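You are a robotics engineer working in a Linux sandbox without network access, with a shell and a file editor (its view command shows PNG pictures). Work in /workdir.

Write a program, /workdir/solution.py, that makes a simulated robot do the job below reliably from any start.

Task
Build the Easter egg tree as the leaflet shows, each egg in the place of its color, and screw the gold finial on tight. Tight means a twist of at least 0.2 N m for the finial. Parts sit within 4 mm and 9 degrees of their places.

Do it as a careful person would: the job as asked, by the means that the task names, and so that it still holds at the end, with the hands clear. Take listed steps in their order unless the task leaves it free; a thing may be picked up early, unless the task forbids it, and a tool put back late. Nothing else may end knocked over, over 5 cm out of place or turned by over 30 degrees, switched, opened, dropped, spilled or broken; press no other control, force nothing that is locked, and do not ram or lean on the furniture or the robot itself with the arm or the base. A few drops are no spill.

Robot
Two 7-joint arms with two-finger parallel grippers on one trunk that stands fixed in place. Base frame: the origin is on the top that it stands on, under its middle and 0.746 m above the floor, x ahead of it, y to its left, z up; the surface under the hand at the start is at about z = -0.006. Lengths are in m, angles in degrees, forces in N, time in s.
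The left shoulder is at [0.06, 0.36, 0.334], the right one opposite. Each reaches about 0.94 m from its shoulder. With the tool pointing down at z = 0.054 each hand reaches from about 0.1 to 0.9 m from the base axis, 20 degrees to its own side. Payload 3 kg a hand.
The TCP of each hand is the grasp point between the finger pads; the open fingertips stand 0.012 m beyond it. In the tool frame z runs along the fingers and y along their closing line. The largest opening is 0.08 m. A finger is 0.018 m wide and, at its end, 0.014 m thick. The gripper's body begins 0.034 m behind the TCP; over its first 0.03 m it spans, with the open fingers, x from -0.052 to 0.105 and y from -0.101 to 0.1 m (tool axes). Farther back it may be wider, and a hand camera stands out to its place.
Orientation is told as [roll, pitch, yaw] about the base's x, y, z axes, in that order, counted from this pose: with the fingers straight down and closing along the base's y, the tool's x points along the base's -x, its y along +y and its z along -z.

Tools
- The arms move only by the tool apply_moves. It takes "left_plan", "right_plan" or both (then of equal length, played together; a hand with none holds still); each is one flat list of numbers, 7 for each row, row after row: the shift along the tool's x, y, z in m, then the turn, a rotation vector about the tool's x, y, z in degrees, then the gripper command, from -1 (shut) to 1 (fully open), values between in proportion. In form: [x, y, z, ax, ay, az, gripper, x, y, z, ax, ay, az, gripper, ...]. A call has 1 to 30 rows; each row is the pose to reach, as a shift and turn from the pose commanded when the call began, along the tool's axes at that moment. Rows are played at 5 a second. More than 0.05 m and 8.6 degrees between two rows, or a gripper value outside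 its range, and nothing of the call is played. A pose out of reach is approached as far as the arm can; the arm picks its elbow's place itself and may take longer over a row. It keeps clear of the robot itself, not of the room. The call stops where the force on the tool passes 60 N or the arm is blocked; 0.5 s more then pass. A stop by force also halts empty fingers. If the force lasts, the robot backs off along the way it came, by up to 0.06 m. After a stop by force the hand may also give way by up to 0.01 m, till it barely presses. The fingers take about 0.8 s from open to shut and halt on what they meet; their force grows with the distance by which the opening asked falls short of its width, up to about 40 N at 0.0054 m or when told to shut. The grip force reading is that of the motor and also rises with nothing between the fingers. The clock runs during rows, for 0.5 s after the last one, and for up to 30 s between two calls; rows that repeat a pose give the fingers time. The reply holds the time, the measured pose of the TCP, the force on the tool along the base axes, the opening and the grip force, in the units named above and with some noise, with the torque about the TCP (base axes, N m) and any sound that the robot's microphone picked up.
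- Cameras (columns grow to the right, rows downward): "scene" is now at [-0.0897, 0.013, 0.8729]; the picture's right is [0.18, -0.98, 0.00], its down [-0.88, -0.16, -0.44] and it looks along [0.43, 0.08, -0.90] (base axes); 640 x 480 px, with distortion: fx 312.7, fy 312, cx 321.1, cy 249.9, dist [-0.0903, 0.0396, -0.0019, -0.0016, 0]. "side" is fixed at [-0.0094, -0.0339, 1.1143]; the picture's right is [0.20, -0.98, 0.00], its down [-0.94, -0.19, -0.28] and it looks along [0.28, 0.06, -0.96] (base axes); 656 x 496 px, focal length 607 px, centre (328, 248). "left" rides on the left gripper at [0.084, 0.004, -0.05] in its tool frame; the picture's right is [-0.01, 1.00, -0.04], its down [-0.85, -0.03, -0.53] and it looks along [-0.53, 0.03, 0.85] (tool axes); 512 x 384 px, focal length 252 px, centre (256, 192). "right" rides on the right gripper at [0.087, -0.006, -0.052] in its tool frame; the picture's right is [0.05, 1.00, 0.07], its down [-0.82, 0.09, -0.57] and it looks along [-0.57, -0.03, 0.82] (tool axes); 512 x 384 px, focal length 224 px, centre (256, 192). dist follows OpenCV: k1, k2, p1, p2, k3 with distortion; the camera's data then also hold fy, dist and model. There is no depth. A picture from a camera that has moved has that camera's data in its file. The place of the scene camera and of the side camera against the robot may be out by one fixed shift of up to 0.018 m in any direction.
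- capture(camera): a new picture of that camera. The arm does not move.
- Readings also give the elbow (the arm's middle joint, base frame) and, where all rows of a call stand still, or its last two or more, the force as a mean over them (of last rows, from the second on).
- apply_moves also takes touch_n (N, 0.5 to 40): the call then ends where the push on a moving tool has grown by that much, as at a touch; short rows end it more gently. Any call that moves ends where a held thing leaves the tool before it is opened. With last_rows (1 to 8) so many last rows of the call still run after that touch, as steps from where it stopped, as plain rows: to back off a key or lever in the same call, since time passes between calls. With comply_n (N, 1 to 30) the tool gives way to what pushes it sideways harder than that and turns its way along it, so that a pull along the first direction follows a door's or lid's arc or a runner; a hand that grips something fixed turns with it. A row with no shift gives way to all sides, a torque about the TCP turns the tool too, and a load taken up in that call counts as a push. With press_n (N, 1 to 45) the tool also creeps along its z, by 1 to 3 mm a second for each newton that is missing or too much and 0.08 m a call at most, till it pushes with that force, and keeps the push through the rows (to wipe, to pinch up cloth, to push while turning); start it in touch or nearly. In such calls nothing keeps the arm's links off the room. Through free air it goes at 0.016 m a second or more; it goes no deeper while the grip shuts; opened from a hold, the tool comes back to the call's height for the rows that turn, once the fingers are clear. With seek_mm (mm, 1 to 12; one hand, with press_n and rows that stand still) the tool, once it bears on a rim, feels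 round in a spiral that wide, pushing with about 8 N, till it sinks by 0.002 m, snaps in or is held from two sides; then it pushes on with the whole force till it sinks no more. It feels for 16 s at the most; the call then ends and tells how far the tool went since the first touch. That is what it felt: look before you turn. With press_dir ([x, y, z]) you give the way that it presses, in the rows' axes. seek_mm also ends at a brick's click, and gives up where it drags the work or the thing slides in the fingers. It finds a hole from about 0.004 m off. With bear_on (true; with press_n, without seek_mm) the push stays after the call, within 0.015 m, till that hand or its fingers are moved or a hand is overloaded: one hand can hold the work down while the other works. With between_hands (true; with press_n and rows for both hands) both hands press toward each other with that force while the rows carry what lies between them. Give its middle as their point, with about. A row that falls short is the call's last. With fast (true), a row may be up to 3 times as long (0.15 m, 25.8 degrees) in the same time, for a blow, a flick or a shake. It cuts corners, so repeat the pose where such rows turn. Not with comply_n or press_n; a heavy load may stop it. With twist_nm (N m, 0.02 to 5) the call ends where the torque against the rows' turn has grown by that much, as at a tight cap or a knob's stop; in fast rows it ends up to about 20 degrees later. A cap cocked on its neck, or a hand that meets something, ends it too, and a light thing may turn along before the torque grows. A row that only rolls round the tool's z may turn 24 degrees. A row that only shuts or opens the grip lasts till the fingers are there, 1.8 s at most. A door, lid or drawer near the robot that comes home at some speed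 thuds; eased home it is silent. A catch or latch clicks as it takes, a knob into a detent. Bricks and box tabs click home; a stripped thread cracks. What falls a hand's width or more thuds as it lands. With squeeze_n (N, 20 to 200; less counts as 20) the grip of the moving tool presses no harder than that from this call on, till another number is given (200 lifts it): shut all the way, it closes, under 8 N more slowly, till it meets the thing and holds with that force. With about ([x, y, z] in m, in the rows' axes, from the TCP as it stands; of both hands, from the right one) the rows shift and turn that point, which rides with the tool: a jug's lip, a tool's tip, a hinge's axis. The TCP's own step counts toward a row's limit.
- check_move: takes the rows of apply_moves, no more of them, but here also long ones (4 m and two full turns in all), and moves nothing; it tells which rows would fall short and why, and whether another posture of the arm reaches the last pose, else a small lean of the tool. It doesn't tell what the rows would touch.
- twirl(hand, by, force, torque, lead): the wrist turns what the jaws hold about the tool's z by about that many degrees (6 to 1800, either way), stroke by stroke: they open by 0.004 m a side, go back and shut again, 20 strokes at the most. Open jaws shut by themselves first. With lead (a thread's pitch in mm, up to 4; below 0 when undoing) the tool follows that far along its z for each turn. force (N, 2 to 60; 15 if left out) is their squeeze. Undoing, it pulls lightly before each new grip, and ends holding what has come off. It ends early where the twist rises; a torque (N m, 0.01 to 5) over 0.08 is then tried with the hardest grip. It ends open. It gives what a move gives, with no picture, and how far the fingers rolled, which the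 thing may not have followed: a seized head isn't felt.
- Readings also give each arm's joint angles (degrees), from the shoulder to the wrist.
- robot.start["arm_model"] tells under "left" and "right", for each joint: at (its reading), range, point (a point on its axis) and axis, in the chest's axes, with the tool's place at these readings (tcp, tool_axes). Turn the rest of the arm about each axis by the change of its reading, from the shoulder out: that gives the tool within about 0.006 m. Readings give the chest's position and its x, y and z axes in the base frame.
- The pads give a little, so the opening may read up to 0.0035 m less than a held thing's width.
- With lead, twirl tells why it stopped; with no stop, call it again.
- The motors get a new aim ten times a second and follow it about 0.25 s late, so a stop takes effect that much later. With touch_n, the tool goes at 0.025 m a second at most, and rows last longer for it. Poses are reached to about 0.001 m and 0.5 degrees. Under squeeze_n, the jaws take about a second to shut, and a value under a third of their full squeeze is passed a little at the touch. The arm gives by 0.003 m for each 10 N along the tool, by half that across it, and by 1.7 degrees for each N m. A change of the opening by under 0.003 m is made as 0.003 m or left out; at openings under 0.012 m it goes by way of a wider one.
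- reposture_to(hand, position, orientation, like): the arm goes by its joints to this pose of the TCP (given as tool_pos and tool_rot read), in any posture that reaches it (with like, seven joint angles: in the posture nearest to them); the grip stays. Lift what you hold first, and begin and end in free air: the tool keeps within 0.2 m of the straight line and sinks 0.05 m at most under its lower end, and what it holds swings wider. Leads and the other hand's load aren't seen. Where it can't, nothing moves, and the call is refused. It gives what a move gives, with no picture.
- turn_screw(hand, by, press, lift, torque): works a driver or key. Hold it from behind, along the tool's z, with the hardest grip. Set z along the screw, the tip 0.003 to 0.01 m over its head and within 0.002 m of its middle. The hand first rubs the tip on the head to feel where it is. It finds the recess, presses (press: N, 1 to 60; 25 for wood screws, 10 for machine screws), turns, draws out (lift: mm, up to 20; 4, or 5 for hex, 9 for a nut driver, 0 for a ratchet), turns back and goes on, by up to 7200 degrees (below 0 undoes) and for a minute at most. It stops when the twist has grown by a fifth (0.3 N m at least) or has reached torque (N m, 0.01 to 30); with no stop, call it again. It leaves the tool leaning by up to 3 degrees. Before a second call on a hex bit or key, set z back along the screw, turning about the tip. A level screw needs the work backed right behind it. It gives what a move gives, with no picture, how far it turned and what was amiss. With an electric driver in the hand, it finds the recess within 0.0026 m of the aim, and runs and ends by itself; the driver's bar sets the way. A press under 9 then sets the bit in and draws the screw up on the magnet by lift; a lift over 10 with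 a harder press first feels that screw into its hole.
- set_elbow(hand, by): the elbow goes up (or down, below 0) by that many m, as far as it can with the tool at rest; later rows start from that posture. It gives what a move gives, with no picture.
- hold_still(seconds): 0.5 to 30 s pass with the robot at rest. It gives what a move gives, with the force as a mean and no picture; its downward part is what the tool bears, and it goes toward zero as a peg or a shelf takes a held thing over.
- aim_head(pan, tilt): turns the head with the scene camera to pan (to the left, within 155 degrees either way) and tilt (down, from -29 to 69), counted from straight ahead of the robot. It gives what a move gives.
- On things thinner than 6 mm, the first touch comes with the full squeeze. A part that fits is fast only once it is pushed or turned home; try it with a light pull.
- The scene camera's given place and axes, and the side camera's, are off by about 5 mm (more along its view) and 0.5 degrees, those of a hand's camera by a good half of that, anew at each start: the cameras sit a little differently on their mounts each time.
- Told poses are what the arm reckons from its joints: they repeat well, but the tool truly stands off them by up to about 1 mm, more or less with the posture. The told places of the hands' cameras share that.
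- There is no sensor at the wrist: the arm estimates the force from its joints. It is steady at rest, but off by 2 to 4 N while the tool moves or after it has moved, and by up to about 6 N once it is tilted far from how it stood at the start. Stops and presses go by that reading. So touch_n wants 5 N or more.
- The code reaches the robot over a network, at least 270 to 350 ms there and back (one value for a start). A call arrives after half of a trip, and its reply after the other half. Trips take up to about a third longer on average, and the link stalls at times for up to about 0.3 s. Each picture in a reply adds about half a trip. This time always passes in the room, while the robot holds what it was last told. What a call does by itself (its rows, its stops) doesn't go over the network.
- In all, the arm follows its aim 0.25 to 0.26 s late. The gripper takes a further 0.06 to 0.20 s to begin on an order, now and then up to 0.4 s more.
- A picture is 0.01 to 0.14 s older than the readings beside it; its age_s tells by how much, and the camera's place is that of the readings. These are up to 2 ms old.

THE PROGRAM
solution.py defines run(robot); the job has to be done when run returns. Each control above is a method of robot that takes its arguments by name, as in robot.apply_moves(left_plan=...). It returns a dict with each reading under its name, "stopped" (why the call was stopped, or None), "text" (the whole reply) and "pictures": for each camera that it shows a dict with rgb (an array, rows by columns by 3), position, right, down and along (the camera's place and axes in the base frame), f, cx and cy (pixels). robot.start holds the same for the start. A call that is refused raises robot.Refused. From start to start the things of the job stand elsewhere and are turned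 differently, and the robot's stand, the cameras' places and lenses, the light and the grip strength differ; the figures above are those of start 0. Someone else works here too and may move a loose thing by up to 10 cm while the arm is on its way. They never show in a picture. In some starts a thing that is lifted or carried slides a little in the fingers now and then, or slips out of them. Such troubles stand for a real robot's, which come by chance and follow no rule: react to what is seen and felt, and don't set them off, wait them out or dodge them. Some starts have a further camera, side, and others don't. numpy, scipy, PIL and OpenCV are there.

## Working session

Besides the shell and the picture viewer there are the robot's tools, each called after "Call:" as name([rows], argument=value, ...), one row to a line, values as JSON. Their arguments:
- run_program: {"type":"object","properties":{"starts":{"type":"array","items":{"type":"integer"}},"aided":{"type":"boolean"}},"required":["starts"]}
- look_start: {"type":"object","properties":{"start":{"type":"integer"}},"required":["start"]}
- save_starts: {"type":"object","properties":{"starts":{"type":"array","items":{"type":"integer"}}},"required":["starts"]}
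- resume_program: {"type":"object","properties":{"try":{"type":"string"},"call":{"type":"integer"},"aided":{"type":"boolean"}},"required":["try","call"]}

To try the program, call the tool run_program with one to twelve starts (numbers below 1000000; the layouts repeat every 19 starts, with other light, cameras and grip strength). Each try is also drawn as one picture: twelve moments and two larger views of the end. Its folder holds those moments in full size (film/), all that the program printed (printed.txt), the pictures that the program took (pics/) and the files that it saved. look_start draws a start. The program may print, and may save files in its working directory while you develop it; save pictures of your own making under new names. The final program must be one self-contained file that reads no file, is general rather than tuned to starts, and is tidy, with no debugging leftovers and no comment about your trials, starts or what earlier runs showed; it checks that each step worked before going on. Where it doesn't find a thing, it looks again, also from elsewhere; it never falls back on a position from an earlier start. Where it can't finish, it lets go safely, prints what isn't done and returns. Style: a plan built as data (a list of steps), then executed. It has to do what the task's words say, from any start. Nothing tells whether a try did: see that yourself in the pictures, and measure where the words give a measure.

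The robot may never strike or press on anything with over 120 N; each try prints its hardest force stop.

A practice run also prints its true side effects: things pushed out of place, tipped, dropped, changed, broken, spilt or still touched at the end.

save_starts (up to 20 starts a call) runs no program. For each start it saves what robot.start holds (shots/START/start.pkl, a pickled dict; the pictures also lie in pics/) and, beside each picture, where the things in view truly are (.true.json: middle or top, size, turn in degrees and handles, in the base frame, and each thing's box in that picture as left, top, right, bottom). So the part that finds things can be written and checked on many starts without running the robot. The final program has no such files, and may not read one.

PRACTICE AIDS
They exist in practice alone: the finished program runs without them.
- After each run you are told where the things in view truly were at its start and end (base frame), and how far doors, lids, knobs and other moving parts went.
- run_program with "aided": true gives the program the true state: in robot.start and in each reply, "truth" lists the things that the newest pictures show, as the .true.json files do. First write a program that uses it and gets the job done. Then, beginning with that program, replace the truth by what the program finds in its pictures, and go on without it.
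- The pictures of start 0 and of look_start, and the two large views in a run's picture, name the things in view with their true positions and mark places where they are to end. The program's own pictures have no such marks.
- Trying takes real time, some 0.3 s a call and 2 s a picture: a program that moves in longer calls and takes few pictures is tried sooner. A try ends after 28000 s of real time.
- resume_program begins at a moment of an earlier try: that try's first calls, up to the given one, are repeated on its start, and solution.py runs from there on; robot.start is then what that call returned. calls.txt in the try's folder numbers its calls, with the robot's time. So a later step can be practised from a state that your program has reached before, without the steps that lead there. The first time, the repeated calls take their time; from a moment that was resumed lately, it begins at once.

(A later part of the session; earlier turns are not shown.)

View /tmp/a.png

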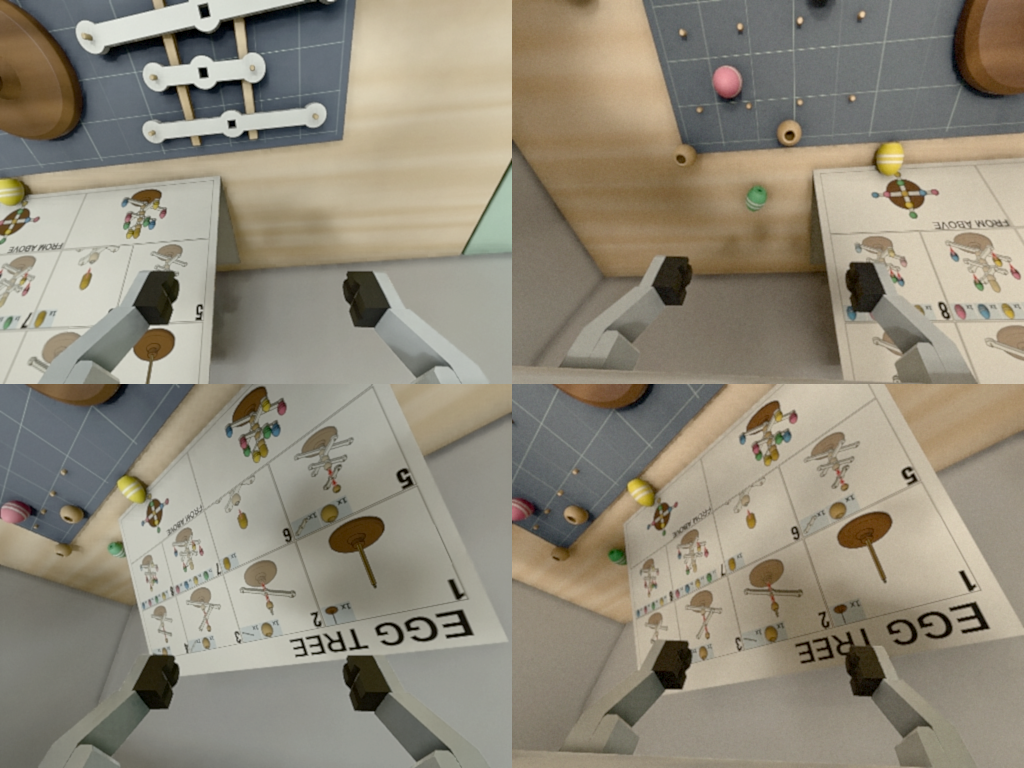

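```bash
cd /workdir && wc -l src/*.py && cat src/p0_head.py src/p1_arm.py
```

```text
   135 src/p0_head.py
   574 src/p1_arm.py
   166 src/p2_picture.py
   159 src/p3_shapes.py
   132 src/p4_fit.py
   269 src/p5_bench.py
   179 src/p6_eyes.py
   465 src/p7_hands.py
   275 src/p8_job.py
  2354 total
"""Builds the Easter egg tree that the leaflet shows."""
import functools
import heapq
import itertools
from contextlib import contextmanager
from dataclasses import dataclass, field

import cv2
import numpy as np
from scipy.interpolate import CubicSpline
from scipy.optimize import least_squares, linear_sum_assignment
from scipy.sparse.csgraph import dijkstra
from scipy.spatial.distance import cdist
from scipy.spatial.transform import Rotation

MM = 0.001
EX, EY, EZ = np.eye(3)
SIDES = ("left", "right")


class Trouble(Exception):
    """A step did not work as it was meant to."""


# ---------------------------------------------------------------- geometry

def unit(v):
    return np.asarray(v, float) / (length(v)[..., None] + 1e-12)


def length(v):
    return np.sqrt(np.einsum("...i,...i->...", v, v))


def turn(axis, degrees):
    return Rotation.from_rotvec(unit(axis) * np.radians(degrees)).as_matrix()


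def rotvec(matrix):
    return Rotation.from_matrix(matrix).as_rotvec()


def angle_between(a, b):
    return float(np.degrees(np.arccos(np.clip(unit(a) @ unit(b), -1, 1))))


def swing(a, b):
    """The smallest rotation that takes direction a to direction b."""
    axis = np.cross(a, b)
    if length(axis) < 1e-9:
        axis = np.cross(a, EX if abs(unit(a)[0]) < 0.9 else EY)
    return turn(axis, angle_between(a, b))


def heading(v):
    return float(np.degrees(np.arctan2(v[1], v[0])))


def level(degrees):
    """The horizontal direction with this heading."""
    return turn(EZ, degrees)[:, 0]


def wrap(degrees, period=360.0):
    return (degrees + period / 2) % period - period / 2


class Pose:
    """A rigid placement: the axes as the columns of R, and the origin p."""

    def __init__(self, R=None, p=(0, 0, 0)):
        self.R = np.eye(3) if R is None else np.asarray(R, float)
        self.p = np.array(p, float)

    def __matmul__(self, other):
        return Pose(self.R @ other.R, self.R @ other.p + self.p)

    def __call__(self, points):
        return np.asarray(points, float) @ self.R.T + self.p

    def local(self, points):
        return (np.asarray(points, float) - self.p) @ self.R

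    def shifted(self, by):
        return Pose(self.R, self.p + by)

    def nudged(self, six):
        """Shifted and turned along its own axes (m, then radians)."""
        return self @ Pose(Rotation.from_rotvec(six[3:6]).as_matrix(), six[:3])

    def turned_about(self, point, rotation):
        return Pose(rotation @ self.R, point + rotation @ (self.p - point))

    def angle_to(self, other):
        return float(np.degrees(length(rotvec(self.R.T @ other.R))))

    def toward(self, other, share):
        step = self.inv @ other
        return self.nudged(np.r_[step.p, rotvec(step.R)] * share)

    @property
    def inv(self):
        return Pose(self.R.T, -self.R.T @ self.p)

    @property
    def x(self):
        return self.R[:, 0]

    @property
    def y(self):
        return self.R[:, 1]

    @property
    def z(self):
        return self.R[:, 2]


DOWN = np.diag([-1.0, 1.0, -1.0])


def tool_axes(yaw, tilt=0.0):
    """Fingers down, the camera looking along yaw; a positive tilt raises the camera."""
    return turn(EZ, yaw) @ turn(EY, tilt) @ DOWN


def told_tool(reply, side):
    angles = reply[side + "_tool_rot"]
    return Pose(Rotation.from_euler("xyz", angles, degrees=True).as_matrix() @ DOWN, reply[side + "_tool_pos"])


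def told_camera(data):
    axes = np.stack([data["right"], data["down"], data["along"]], 1)
    return Pose(Rotation.from_matrix(axes).as_matrix(), data["position"])


# ---------------------------------------------------------------- obstacles

def chain(a, b, radius, spacing=None):
    """Balls (x, y, z, radius) strung from a to b."""
    a, b = np.asarray(a, float), np.asarray(b, float)
    count = int(np.ceil(length(b - a) / (spacing or radius))) + 1
    return np.c_[np.linspace(a, b, count), np.full(count, radius)]


def placed(pose, balls):
    return np.c_[pose(balls[:, :3]), balls[:, 3]]


def swollen(balls, by):
    return balls + (0, 0, 0, by)


class Box:
    SIGNS = np.array(list(itertools.product((-1, 1), repeat=3)))

    def __init__(self, low, high, pose=None):
        pose = (pose or Pose()) @ Pose(p=np.add(low, high) / 2)
        half = np.abs(np.subtract(high, low)) / 2
        self.corners = pose(self.SIGNS * half)
        self.slabs = np.column_stack([pose.R.T, pose.p @ pose.R, half])


def box_gap(boxes, points):
    """Distance of each point from the nearest of the boxes."""
    slabs = np.vstack([np.zeros((0, 5))] + [box.slabs for box in boxes])
    flat = points.reshape(-1, 3)
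    over = (np.abs(slabs[:, :3] @ flat.T - slabs[:, 3:4]) - slabs[:, 4:]).reshape(len(boxes), 3, len(flat))
    gaps = np.sqrt((np.maximum(over, 0) ** 2).sum(1)) + np.minimum(over.max(1), 0)
    return gaps.min(0, initial=1).reshape(points.shape[:-1])


NO_BALLS = np.zeros((0, 4))


class Obstacles:
    def __init__(self, boxes=(), balls=()):
        self.boxes = list(boxes)
        self.balls = np.vstack([NO_BALLS, *balls])

    def __add__(self, other):
        return Obstacles(self.boxes + other.boxes, [self.balls, other.balls])

    def near(self, points, reach):
        flat = points.reshape(-1, 3)
        span = reach + self.balls[:, 3:]
        return self.balls[((self.balls[:, :3] > flat.min(0) - span) & (self.balls[:, :3] < flat.max(0) + span)).all(1)]

    def gap(self, points, reach=0.15):
        """Distance of each point from the nearest obstacle."""
        gap, balls = box_gap(self.boxes, points), self.near(points, reach)
        if len(balls):
            apart = cdist(balls[:, :3], points.reshape(-1, 3))
            apart -= balls[:, 3:]
            gap = np.minimum(gap, apart.min(0).reshape(gap.shape))
        return gap


# ---------------------------------------------------------------- the robot's shape

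def about(axis, angles):
    """Rotations about the y (1) or z (2) axis, one for each angle."""
    i, j = (2, 0) if axis == 1 else (0, 1)
    R = np.zeros((len(angles), 3, 3))
    R[:, axis, axis] = 1
    R[:, i, i] = R[:, j, j] = np.cos(angles)
    R[:, j, i] = np.sin(angles)
    R[:, i, j] = -R[:, j, i]
    return R


class Linkage:
    """One arm's kinematics and bulk. The left arm is the right one's mirror image."""

    CAPSULES = (  # link, one end, other end, radius; in the axes of the link
        (0, (0, -0.075, 0), (0, 0.075, 0), 0.058),
        (1, (0, 0, 0.05), (0, 0, 0.27), 0.062),
        (2, (0, -0.056, 0), (0, 0.056, 0), 0.058),
        (2, (-0.05, -0.03, 0.04), (-0.0825, 0, 0.17), 0.06),
        (3, (0, 0.04, -0.2), (0, 0.085, -0.12), 0.042),
        (3, (0, 0.088, -0.09), (0, 0.085, -0.04), 0.046),
        (3, (0, 0, 0), (0, 0.08, 0), 0.053),
        (4, (-0.088, 0, -0.038), (-0.088, 0, 0.07), 0.048),
    )
    SHOULDER_BALLS, WRIST_BALLS = 6, 7

    def __init__(self, start, side):
        model = start["arm_model"][side]
        points = np.array(model["point"])
        self.mirror = np.diag([1.0, 1.0 if side == "right" else -1.0, 1.0])
        self.low, self.high = np.radians(model["range"]).T
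        self.shoulder = points[0] + start["chest position"]
        self.upper = length(points[2] - points[1])
        self.crank = length(points[3] - points[2])
        self.fore = np.sqrt(length(points[4] - points[3]) ** 2 - self.crank ** 2)
        reach = np.array(model["tcp"]) - points[4]
        along = abs(reach @ unit(model["axis"][6]))
        self.wrist_to_tool = np.array([-np.sqrt(reach @ reach - along ** 2), 0, along])
        self.bulk = [(link, chain(a, b, radius, 0.045)) for link, a, b, radius in self.CAPSULES]
        self.radii = np.concatenate([balls[:, 3] for _, balls in self.bulk])
        self.owners = np.concatenate([np.full(len(balls), link) for link, balls in self.bulk])
        foot = self.shoulder * [1, 1, 0]
        self.column = np.vstack([chain(foot, self.shoulder, 0.062, 0.03), chain(foot, foot + 0.06 * EZ, 0.076, 0.03),
                                 chain(foot + [-0.04, 0, 0.03], foot + [-0.08, 0, 0.03], 0.095)])

    def links(self, q):
        """Axes and origins of the links and the tool, for the right arm and from its shoulder."""
        q = np.atleast_2d(q)
        zero = np.zeros((len(q), 3))
        first = about(2, q[:, 0])
        upper = first @ about(1, q[:, 1]) @ about(2, q[:, 2])
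        elbow = upper @ [self.crank, 0, self.upper]
        lower = upper @ about(1, q[:, 3])
        wrist = elbow + lower @ [-self.crank, 0, self.fore]
        fore = lower @ about(2, q[:, 4])
        last = fore @ about(1, q[:, 5])
        return [(first, zero), (upper, zero), (lower, elbow), (fore, wrist), (last, wrist),
                (last @ about(2, q[:, 6]), wrist + last @ self.wrist_to_tool)]

    def tools(self, q):
        R, p = self.links(q)[-1]
        return self.mirror @ R @ self.mirror, p @ self.mirror + self.shoulder

    def tool(self, q):
        R, p = self.tools(q)
        return Pose(R[0], p[0])

    def centres(self, q):
        links = self.links(q)
        found = [links[k][1][:, None] + balls[:, :3] @ links[k][0].transpose(0, 2, 1) for k, balls in self.bulk]
        return np.concatenate(found, 1) @ self.mirror + self.shoulder

    def fold_gap(self, centres):
        """Room between the shoulder and the forearm."""
        shoulder, forearm = self.owners == 0, self.owners >= 3
        apart = length(centres[:, shoulder, None] - centres[:, None, forearm])
        return (apart - self.radii[shoulder, None] - self.radii[forearm]).min((1, 2))

    def slack(self, q):
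        """Degrees left to the nearest joint limit."""
        return np.degrees(np.minimum(q - self.low, self.high - q).min(-1))

    def solutions(self, pose):
        """All postures that reach a pose, sampled along the last joint."""
        q7 = np.tile(np.arange(self.low[6], self.high[6], np.radians(0.75)), 2)
        last = self.mirror @ pose.R @ self.mirror @ about(2, -q7)
        wrist = (pose.p - self.shoulder) @ self.mirror - last @ self.wrist_to_tool
        a, b = np.hypot(self.upper, self.crank), np.hypot(self.fore, self.crank)
        with np.errstate(invalid="ignore", divide="ignore"):
            q4 = np.arccos(((wrist ** 2).sum(1) - a * a - b * b) / (2 * a * b))
            q4 += np.arctan2(self.crank, self.upper) + np.arctan2(self.crank, self.fore)
            u = -(about(1, -q4) @ [self.crank, 0, self.upper] + [-self.crank, 0, self.fore])
            v = -np.einsum("nji,nj->ni", last, wrist)
            spread = np.arccos(u[:, 2] / np.hypot(v[:, 0], v[:, 2])) * np.repeat([1, -1], len(q7) // 2)
        q6 = wrap(np.arctan2(-v[:, 0], v[:, 2]) + spread, 2 * np.pi)
        q5 = np.arctan2(0, u[:, 0]) - np.arctan2(v[:, 1], v[:, 0] * np.cos(q6) + v[:, 2] * np.sin(q6))
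        upper = last @ about(1, -q6) @ about(2, -q5) @ about(1, -q4)
        found = []
        for sign in (1, -1):
            q1 = np.arctan2(sign * upper[:, 1, 2], sign * upper[:, 0, 2])
            q2 = sign * np.arccos(np.clip(upper[:, 2, 2], -1, 1))
            q3 = np.arctan2(sign * upper[:, 2, 1], -sign * upper[:, 2, 0])
            found.append(np.stack([q1, q2, q3, q4, wrap(q5, 2 * np.pi), q6, q7], 1))
        q = np.vstack(found)
        q = q[np.isfinite(q).all(1)]
        return q[self.slack(q) > 1.5]

    def follow(self, q, pose):
        """The postures that least joint motion leads to from each q, and whether they get there."""
        R, p = self.mirror @ pose.R @ self.mirror, (pose.p - self.shoulder) @ self.mirror
        for _ in range(4):
            first, upper, lower, fore, last, tool = self.links(q)
            error = np.c_[p - tool[1], 0.5 * np.cross(tool[0], R[None], axis=1).sum(2)]
            axes = np.stack([first[0][..., 2], first[0][..., 1], upper[0][..., 2], lower[0][..., 1],
                             fore[0][..., 2], fore[0][..., 1], last[0][..., 2]], 1)
            pivots = np.stack([first[1]] * 3 + [lower[1], fore[1], fore[1], tool[1]], 1)
            JT = np.concatenate([np.cross(axes, tool[1][:, None] - pivots), axes], 2)
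            q = q + (JT @ np.linalg.solve(JT.transpose(0, 2, 1) @ JT + 1e-5 * np.eye(6), error[..., None]))[..., 0]
        return q, np.abs(error).max(1) < 1e-3


class Hand:
    """The gripper with its camera, as boxes in the tool's axes."""

    def __init__(self, camera, side):
        root, cube = np.array([0.022, 0, -0.088]), camera([0, 0, -0.014])
        grip_side = 1 if side == "right" else -1
        self.body = [
            Box((-0.022, -0.103, -0.1), (0.022, 0.103, -0.034)),
            Box((-0.053, -0.019, -0.082), (-0.02, 0.019, -0.044)),
            Box((-0.034, -0.034, -0.11), (0.034, 0.034, -0.08)),
            Box((-0.026, 0, -0.15), (0.026, 0.1 * grip_side, -0.1)),
            Box((-0.016, -0.016, -0.03), (0.016, 0.016, 0.001), camera),
            Box((-0.007, -0.007, 0), (0.007, 0.007, length(cube - root)), Pose(swing(EZ, cube - root), root)),
        ]
        self.balls = np.vstack([chain((0, -0.08, -0.065), (0, 0.08, -0.065), 0.045), chain((-0.035, 0, -0.062), cube, 0.028),
                                chain((0, -0.04, -0.01), (0, 0.04, -0.01), 0.03)])

    @staticmethod
    @functools.cache
    def fingers(opening):
        shapes = ((0.009, 0, 0.0145, -0.007, 0.012), (0.009, 0.003, 0.02, -0.017, -0.007),
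                  (0.0105, 0.009, 0.028, -0.034, -0.017))
        return [Box((-wide, sign * (opening / 2 + inner), back), (wide, sign * (opening / 2 + outer), front))
                for wide, inner, outer, back, front in shapes for sign in (-1, 1)]

    @staticmethod
    def gap(boxes, R, p, obstacles, reach):
        """Clearance of these boxes at each of the tool's poses."""
        corners = np.vstack([box.corners for box in boxes])
        gap = box_gap(obstacles.boxes, p[:, None] + corners @ R.transpose(0, 2, 1)).min(1)
        balls = obstacles.near(p, reach)
        offsets = balls[:, :3] - p[:, None]
        pose, ball = np.nonzero(length(offsets) - balls[:, 3] < reach)
        if len(pose):
            local = np.einsum("nj,nji->ni", offsets[pose, ball], R[pose])
            np.minimum.at(gap, pose, box_gap(boxes, local) - balls[ball, 3])
        return gap

    def body_gap(self, R, p, obstacles):
        return self.gap(self.body, R, p, obstacles, 0.21)

    def finger_gap(self, R, p, obstacles, opening):
        return self.gap(self.fingers(opening), R, p, obstacles, 0.12)


def stacked(poses):
    return np.array([pose.R for pose in poses]), np.array([pose.p for pose in poses])


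def densify(poses, step=0.02, degrees=8.0):
    dense = [poses[0]]
    for a, b in zip(poses, poses[1:]):
        count = max(1, int(np.ceil(max(length(b.p - a.p) / step, a.angle_to(b) / degrees))))
        dense += [a.toward(b, k / count) for k in range(1, count + 1)]
< truncated lines 386-408 >
...eft" else 6, -30, 0, 148, 0, 62, 0])
        self.parked = self.staying = False
        self.trail, self.failures = [], []
        self.read(robot.start)
        self.aim = self.tool
        self.grip = self.width

    # -- readings

    def read(self, reply):
        self.reply = reply
        self.tool = told_tool(reply, self.side)
        self.q = np.radians(reply[self.side + "_joint angles"])
        self.width = reply[self.side + "_grip_width"]

    def ask(self, control, **arguments):
        """Calls a control and takes in its readings. After a stop, both tools aim at where they are."""
        reply = getattr(self.robot, control)(**arguments)
        for arm in self, self.other:
            arm.read(reply)
            if reply["stopped"]:
                arm.aim = arm.tool

    def bulk(self):
        """Balls round the arm where it is to be while the other one works."""
        q = self.q if self.staying else self.rest
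        return np.vstack([np.c_[self.linkage.centres(q)[0], self.linkage.radii], self.linkage.column,
                          placed(self.linkage.tool(q), np.vstack([self.hand.balls, self.load]))])

    # -- planning

    def robot_obstacles(self):
        return Obstacles(balls=[TRUNK, swollen(self.other.bulk(), 0.02)])

    def arm_gap(self, q, obstacles):
        centres, radii = self.linkage.centres(q), self.linkage.radii
        first, last = Linkage.SHOULDER_BALLS, -Linkage.WRIST_BALLS
        gap = ((obstacles + self.robot_obstacles()).gap(centres[:, first:]) - radii[first:]).min(1)
        own = Obstacles(balls=[swollen(self.linkage.column, 0.02)]).gap(centres[:, last:]) - radii[last:]
        return np.minimum.reduce([gap, own.min(1), self.linkage.fold_gap(centres)])

    def hand_gaps(self, R, p, obstacles, opening, load=NO_BALLS):
        """Clearances of the hand's body, its fingers and its load at each pose, less what the robot keeps from itself."""
        robot = np.vstack([self.other.bulk(), self.linkage.column])
        wide, close = (obstacles + Obstacles(balls=[swollen(TRUNK, margin - 0.014), swollen(robot, margin)])
                       for margin in (0.028, 0.014))
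        carried = np.ones(len(p))
        if len(load):
            carried = (close.gap(p[:, None] + load[:, :3] @ R.transpose(0, 2, 1), 0.06) - load[:, 3]).min(1)
        return np.c_[self.hand.body_gap(R, p, wide), self.hand.finger_gap(R, p, close, opening), carried]

    def misgivings(self, R, p):
        """The cost of poses like those at which things have gone wrong before."""
        count = np.zeros(len(p))
        for pose in self.failures:
            count += (length(p - pose.p) < 0.012) & ((R * pose.R).sum((1, 2)) > 1 + 2 * np.cos(np.radians(22)))
        return np.where(count > 1, np.inf, 2.5 * count)

    def awkwardness(self, q):
        degrees = np.degrees(q)
        cramped = np.maximum(0, 1 - self.linkage.slack(q) / 12) + np.maximum(0, degrees[:, 5] - 125) / 8
        twisted = (degrees[:, 2] / 90) ** 2 + (degrees[:, 4] / 140) ** 2 + ((degrees[:, 0] - 25) / 150) ** 2
        return 2 * cramped + twisted + 0.1 * np.abs(q - self.q).max(1)

    def postures(self, pose, count=8):
        """A varied handful of the least awkward postures for a pose."""
        q = self.linkage.solutions(pose)
        q = q[np.argsort(self.awkwardness(q))]
        chosen = []
        while len(q) and len(chosen) < count:
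            chosen.append(q[0])
            q = q[np.abs(q - q[0]).max(1) > np.radians(20)]
        return np.array(chosen).reshape(-1, 7)

    def posture_for(self, poses, obstacles):
        """(cost, posture at the first pose) from which the arm can go through all poses, or None."""
        first = self.postures(poses[0])
        if not len(first):
            return None
        q, fine, trail = first, np.ones(len(first), bool), [first]
        for pose in densify(poses, 0.05, 15)[1:]:
            q, arrived = self.linkage.follow(q, pose)
            fine &= arrived & (self.linkage.slack(q) > 1.5)
            trail.append(q)
        if not fine.any():
            return None
        trail = np.array(trail)[:, fine]
        gap = self.arm_gap(trail.reshape(-1, 7), obstacles).reshape(len(trail), -1).min(0)
        cost = self.awkwardness(trail.reshape(-1, 7)).reshape(len(trail), -1).max(0) + np.maximum(0, 0.05 - gap) * 40
        cost[gap < 0.012] = np.inf
        best = np.argmin(cost)
        return (cost[best], trail[0, best]) if np.isfinite(cost[best]) else None

    def gaps(self, q, obstacles):
        """Clearances of the arm, the hand's body, the fingers and the load, in each posture."""
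        hand = self.hand_gaps(*self.linkage.tools(q), obstacles, self.width, self.load)
        return np.c_[self.arm_gap(q, obstacles), hand]

    # -- moving

    def travel(self, goal):
        """Goes to a posture through free air; the other arm makes room first."""
        if not self.other.staying:
            self.other.park()
        self.parked = False
        for q in Route(self, goal, self.surroundings()).find():
            self.trail = self.trail[-8:] + [q]
            self.sweep_to(q)

    def park(self):
        if not self.parked:
            stayed, self.other.staying = self.other.staying, True
            try:
                self.travel(self.rest)
            finally:
                self.other.staying = stayed
            self.parked = True

    def sweep_to(self, goal, depth=0):
        """One straight move of the joints, halved where the robot would refuse it or correct the tool's way or lean."""
        axes, places = self.linkage.tools(np.linspace(self.q, goal, 15))
        strays = length(places - np.linspace(places[0], places[-1], 15)).max() > 0.13
        dips = places[:, 2].min() < places[[0, -1], 2].min() - 0.03
        sways = length(axes[:, 2] - unit(np.linspace(axes[0, 2], axes[-1, 2], 15))).max() > (0.05 if len(self.load) else 0.12)
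        if depth >= 3 or not (strays or dips or sways):
            pose = self.linkage.tool(goal)
            angles = Rotation.from_matrix(pose.R @ DOWN).as_euler("xyz", degrees=True)
            try:
                self.ask("reposture_to", hand=self.side, position=pose.p.tolist(), orientation=angles.tolist(),
                         like=np.degrees(goal).tolist())
                return self.arrive(pose)
            except self.robot.Refused:
                if depth >= 3:
                    return self.move(*map(Pose, axes[2::2], places[2::2]))
        for part in ((self.q + goal) / 2, goal):
            self.sweep_to(part, depth + 1)

    def arrive(self, pose):
        self.check_load()
        if self.reply["stopped"] or length(self.tool.p - pose.p) > 4 * MM or self.tool.angle_to(pose) > 2:
            self.aim = self.tool
            raise Trouble(f"the {self.side} arm did not arrive: {self.reply['stopped'] or 'it fell short'}")
        self.aim = pose

    def play(self, poses, **options):
        """Plays one row for each pose; tells whether the call was stopped or fell short."""
        command = float(np.clip(2 * self.grip / FULL_OPENING - 1, -1, 1))
        for k in range(0, len(poses), 30):
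            steps = [self.aim.inv @ pose for pose in poses[k:k + 30]]
            rows = np.array([[*step.p, *np.degrees(rotvec(step.R)), command] for step in steps]).round(7)
            rows[:, 5] = np.unwrap(rows[:, 5], period=360)
            try:
                self.ask("apply_moves", **{self.side + "_plan": rows.ravel().tolist()}, **options)
            except self.robot.Refused as refusal:
                raise Trouble(f"the {self.side} arm would not move: {refusal}") from None
            halted = self.reply["stopped"] or "out of reach" in self.reply["text"]
            self.aim = self.tool if halted else poses[k:k + 30][-1]
            self.check_load()
            if halted:
                return True
        return False

    def check_load(self):
        if len(self.load) and "left the tool" in self.reply["text"]:
            self.width = self.robot.hold_still(seconds=1)[self.side + "_grip_width"]
        if len(self.load) and self.width < 7 * MM:
            self.load, self.aim = NO_BALLS, self.tool
            raise Trouble(f"the part has left the {self.side} hand")

    def move(self, *poses, step=0.03):
        """Straight moves of the tool through free air."""
        self.play(densify([self.aim, *poses], step)[1:])
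        self.arrive(poses[-1])

    def trim(self, pose):
        """Makes up for what the tool is still short of a pose, unless something is in its way."""
        for _ in range(2):
            if length(pose.p - self.tool.p) > 0.35 * MM or self.tool.angle_to(pose) > 0.6:
                self.play([self.aim @ self.tool.inv @ pose])
            if length(self.reply[self.side + "_contact_force"]) > 9:
                self.play([self.tool])
                return

    def feel(self, goal, touch=6.0, step=0.005):
        """A slow straight move that ends at a touch; tells whether it did. A touch counts when it repeats."""
        for attempt in range(5):
            before = self.tool.p
            if not self.play(densify([self.aim, goal], step, 3)[1:], touch_n=touch):
                return False
            if attempt and length(self.tool.p - before) < 1.2 * MM:
                break
        return True

    def open_to(self, width):
        self.grip = width
        self.play([self.aim])

    def shut(self, squeeze):
        self.grip = 0.0
        self.play([self.aim], squeeze_n=squeeze)

    def roll_room(self, sense):
        """By how many degrees the wrist can still roll clockwise (1) or back (-1)."""
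        limit = self.linkage.high[6] if sense != self.sign else self.linkage.low[6]
        return max(np.degrees(abs(limit - self.q[6])) - 35, 1)

    def roll(self, centre, degrees, advance=0.0, pace=20.0, **options):
        """Rolls the tool about its own direction through a centre; gives the degrees that it has rolled."""
        start, before = self.aim, self.q[6]
        shares = np.linspace(0, 1, int(np.ceil(abs(degrees) / pace)) + 1)[1:]
        poses = [start.turned_about(centre, turn(start.z, share * degrees)).shifted(share * advance * start.z) for share in shares]
        return -self.sign * np.degrees(self.q[6] - before) if self.play(poses, **options) else degrees

    def twist(self):
        """The torque against a clockwise roll."""
        return -self.tool.z @ self.reply[self.side + "_wrist_torque"]


def fixed_parts(arms):
    return np.vstack([TRUNK] + [arm.linkage.column for arm in arms])


class Route:
    """Finds postures to pass through, by straight moves of the joints, from an arm's present posture to a goal."""

    WANTED = np.array([0.03, 0.022, 0.022, 0.018])  # clearances of the arm, the hand's body, the fingers and the load
    CHECKS = np.array([28, 28, 24, 24, 10, 12, 7])  # for each radian of each joint

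    def __init__(self, arm, goal, obstacles):
        self.arm, self.linkage, self.obstacles, self.ends = arm, arm.linkage, obstacles, np.array([arm.q, goal])
        self.at_ends, self.caution = arm.gaps(self.ends, obstacles) - 2 * MM, 1.0

    def find(self):
        for self.caution in 1.0, 0.4, 0.15:
            postures = [self.ends[1]] if self.passable(*self.ends) else self.by_stopovers() or self.by_groping()
            if postures:
                return postures
        raise Trouble(f"no clear way for the {self.arm.side} arm")

    def clear(self, q):
        """Which postures have room enough; less will do near ends that are tight themselves."""
        away = np.abs(q[:, None] - self.ends).max(2)
        needed = np.minimum(self.caution * self.WANTED, (self.at_ends + self.caution * 0.03 * away[..., None]).min(1))
        return (self.arm.gaps(q, self.obstacles) >= needed).all(1)

    def line(self, a, b):
        return np.linspace(a, b, int(np.abs(b - a) @ self.CHECKS) + 3)

    def passable(self, a, b):
        q = self.line(a, b)
        return self.clear(q[2::5]).all() and self.clear(q).all()

    def stopovers(self):
        """Postures that the arm has come by, and others above and between the ends."""
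        found = list(self.arm.trail)
        for q in np.linspace(*self.ends, 5):
            pose = self.linkage.tool(q)
            for shift in ((0, 0, 0.05), (0, 0, 0.12), (-0.07, 0, 0.05), (0.06, 0, 0.1), (-0.09, 0, -0.04),
                          (0, 0, 0.29 - pose.p[2]), -0.08 * pose.z):
                options = self.linkage.solutions(pose.shifted(shift))
                if len(options):
                    found.append(options[np.argmin(length(options - q))])
            found += [np.r_[np.radians([swung, -25, 0, 143, 0, 62]), q[6]] for swung in (10, 40)]
        return np.array(found)

    def by_stopovers(self):
        extra = self.stopovers()
        nodes = np.vstack([self.ends, extra[self.clear(extra)]])
        places, proven = self.linkage.tools(nodes)[1], set()
        cost = np.abs(nodes[:, None] - nodes).max(2) + 3 * length(places[:, None] - places) + 0.3
        for _ in range(150):
            _, before = dijkstra(cost, indices=0, return_predecessors=True)
            if before[1] < 0:
                break
            path = [1]
            while path[0]:
                path.insert(0, int(before[path[0]]))
            for edge in zip(path, path[1:]):
                if edge not in proven and not self.passable(nodes[edge[0]], nodes[edge[1]]):
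                    cost[edge] = cost[edge[::-1]] = 0
                    break
                proven.add(edge)
            else:
                return list(nodes[path[1:]])
        return None

    def by_groping(self):
        """Grows trails of clear moves from both ends till two of them meet."""
        low = np.maximum(self.ends.min(0) - 0.8, self.linkage.low + 0.05)
        high = np.minimum(self.ends.max(0) + 0.8, self.linkage.high - 0.05)
        trails = [[[end]] for end in self.ends]
        for k, target in enumerate(np.random.default_rng(0).uniform(low, high, (2500, 7))):
            if self.grow(trails[k % 2], target, 14) and self.grow(trails[1 - k % 2], trails[k % 2][-1][-1], None):
                out, back = trails[0][-1], trails[1][-1]
                if np.allclose(out[-1], back[-1]):
                    return self.shortened(out + back[-2::-1])
        return None

    def grow(self, trails, target, steps):
        """Extends the nearest trail toward a target; tells whether it got anywhere."""
        trail = trails[np.argmin(np.abs([trail[-1] for trail in trails] - target) @ self.CHECKS)]
        q = self.line(trail[-1], target)[1:steps]
        free = np.cumprod(self.clear(q)).sum()
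        if free:
            trails.append(trail + [q[free - 1]])
        return free > 0

    def shortened(self, trail):
        postures = []
        while len(trail) > 1:
            trail = trail[next(k for k in range(len(trail) - 1, 0, -1) if k == 1 or self.passable(trail[0], trail[k])):]
            postures.append(trail[0])
        return postures
```

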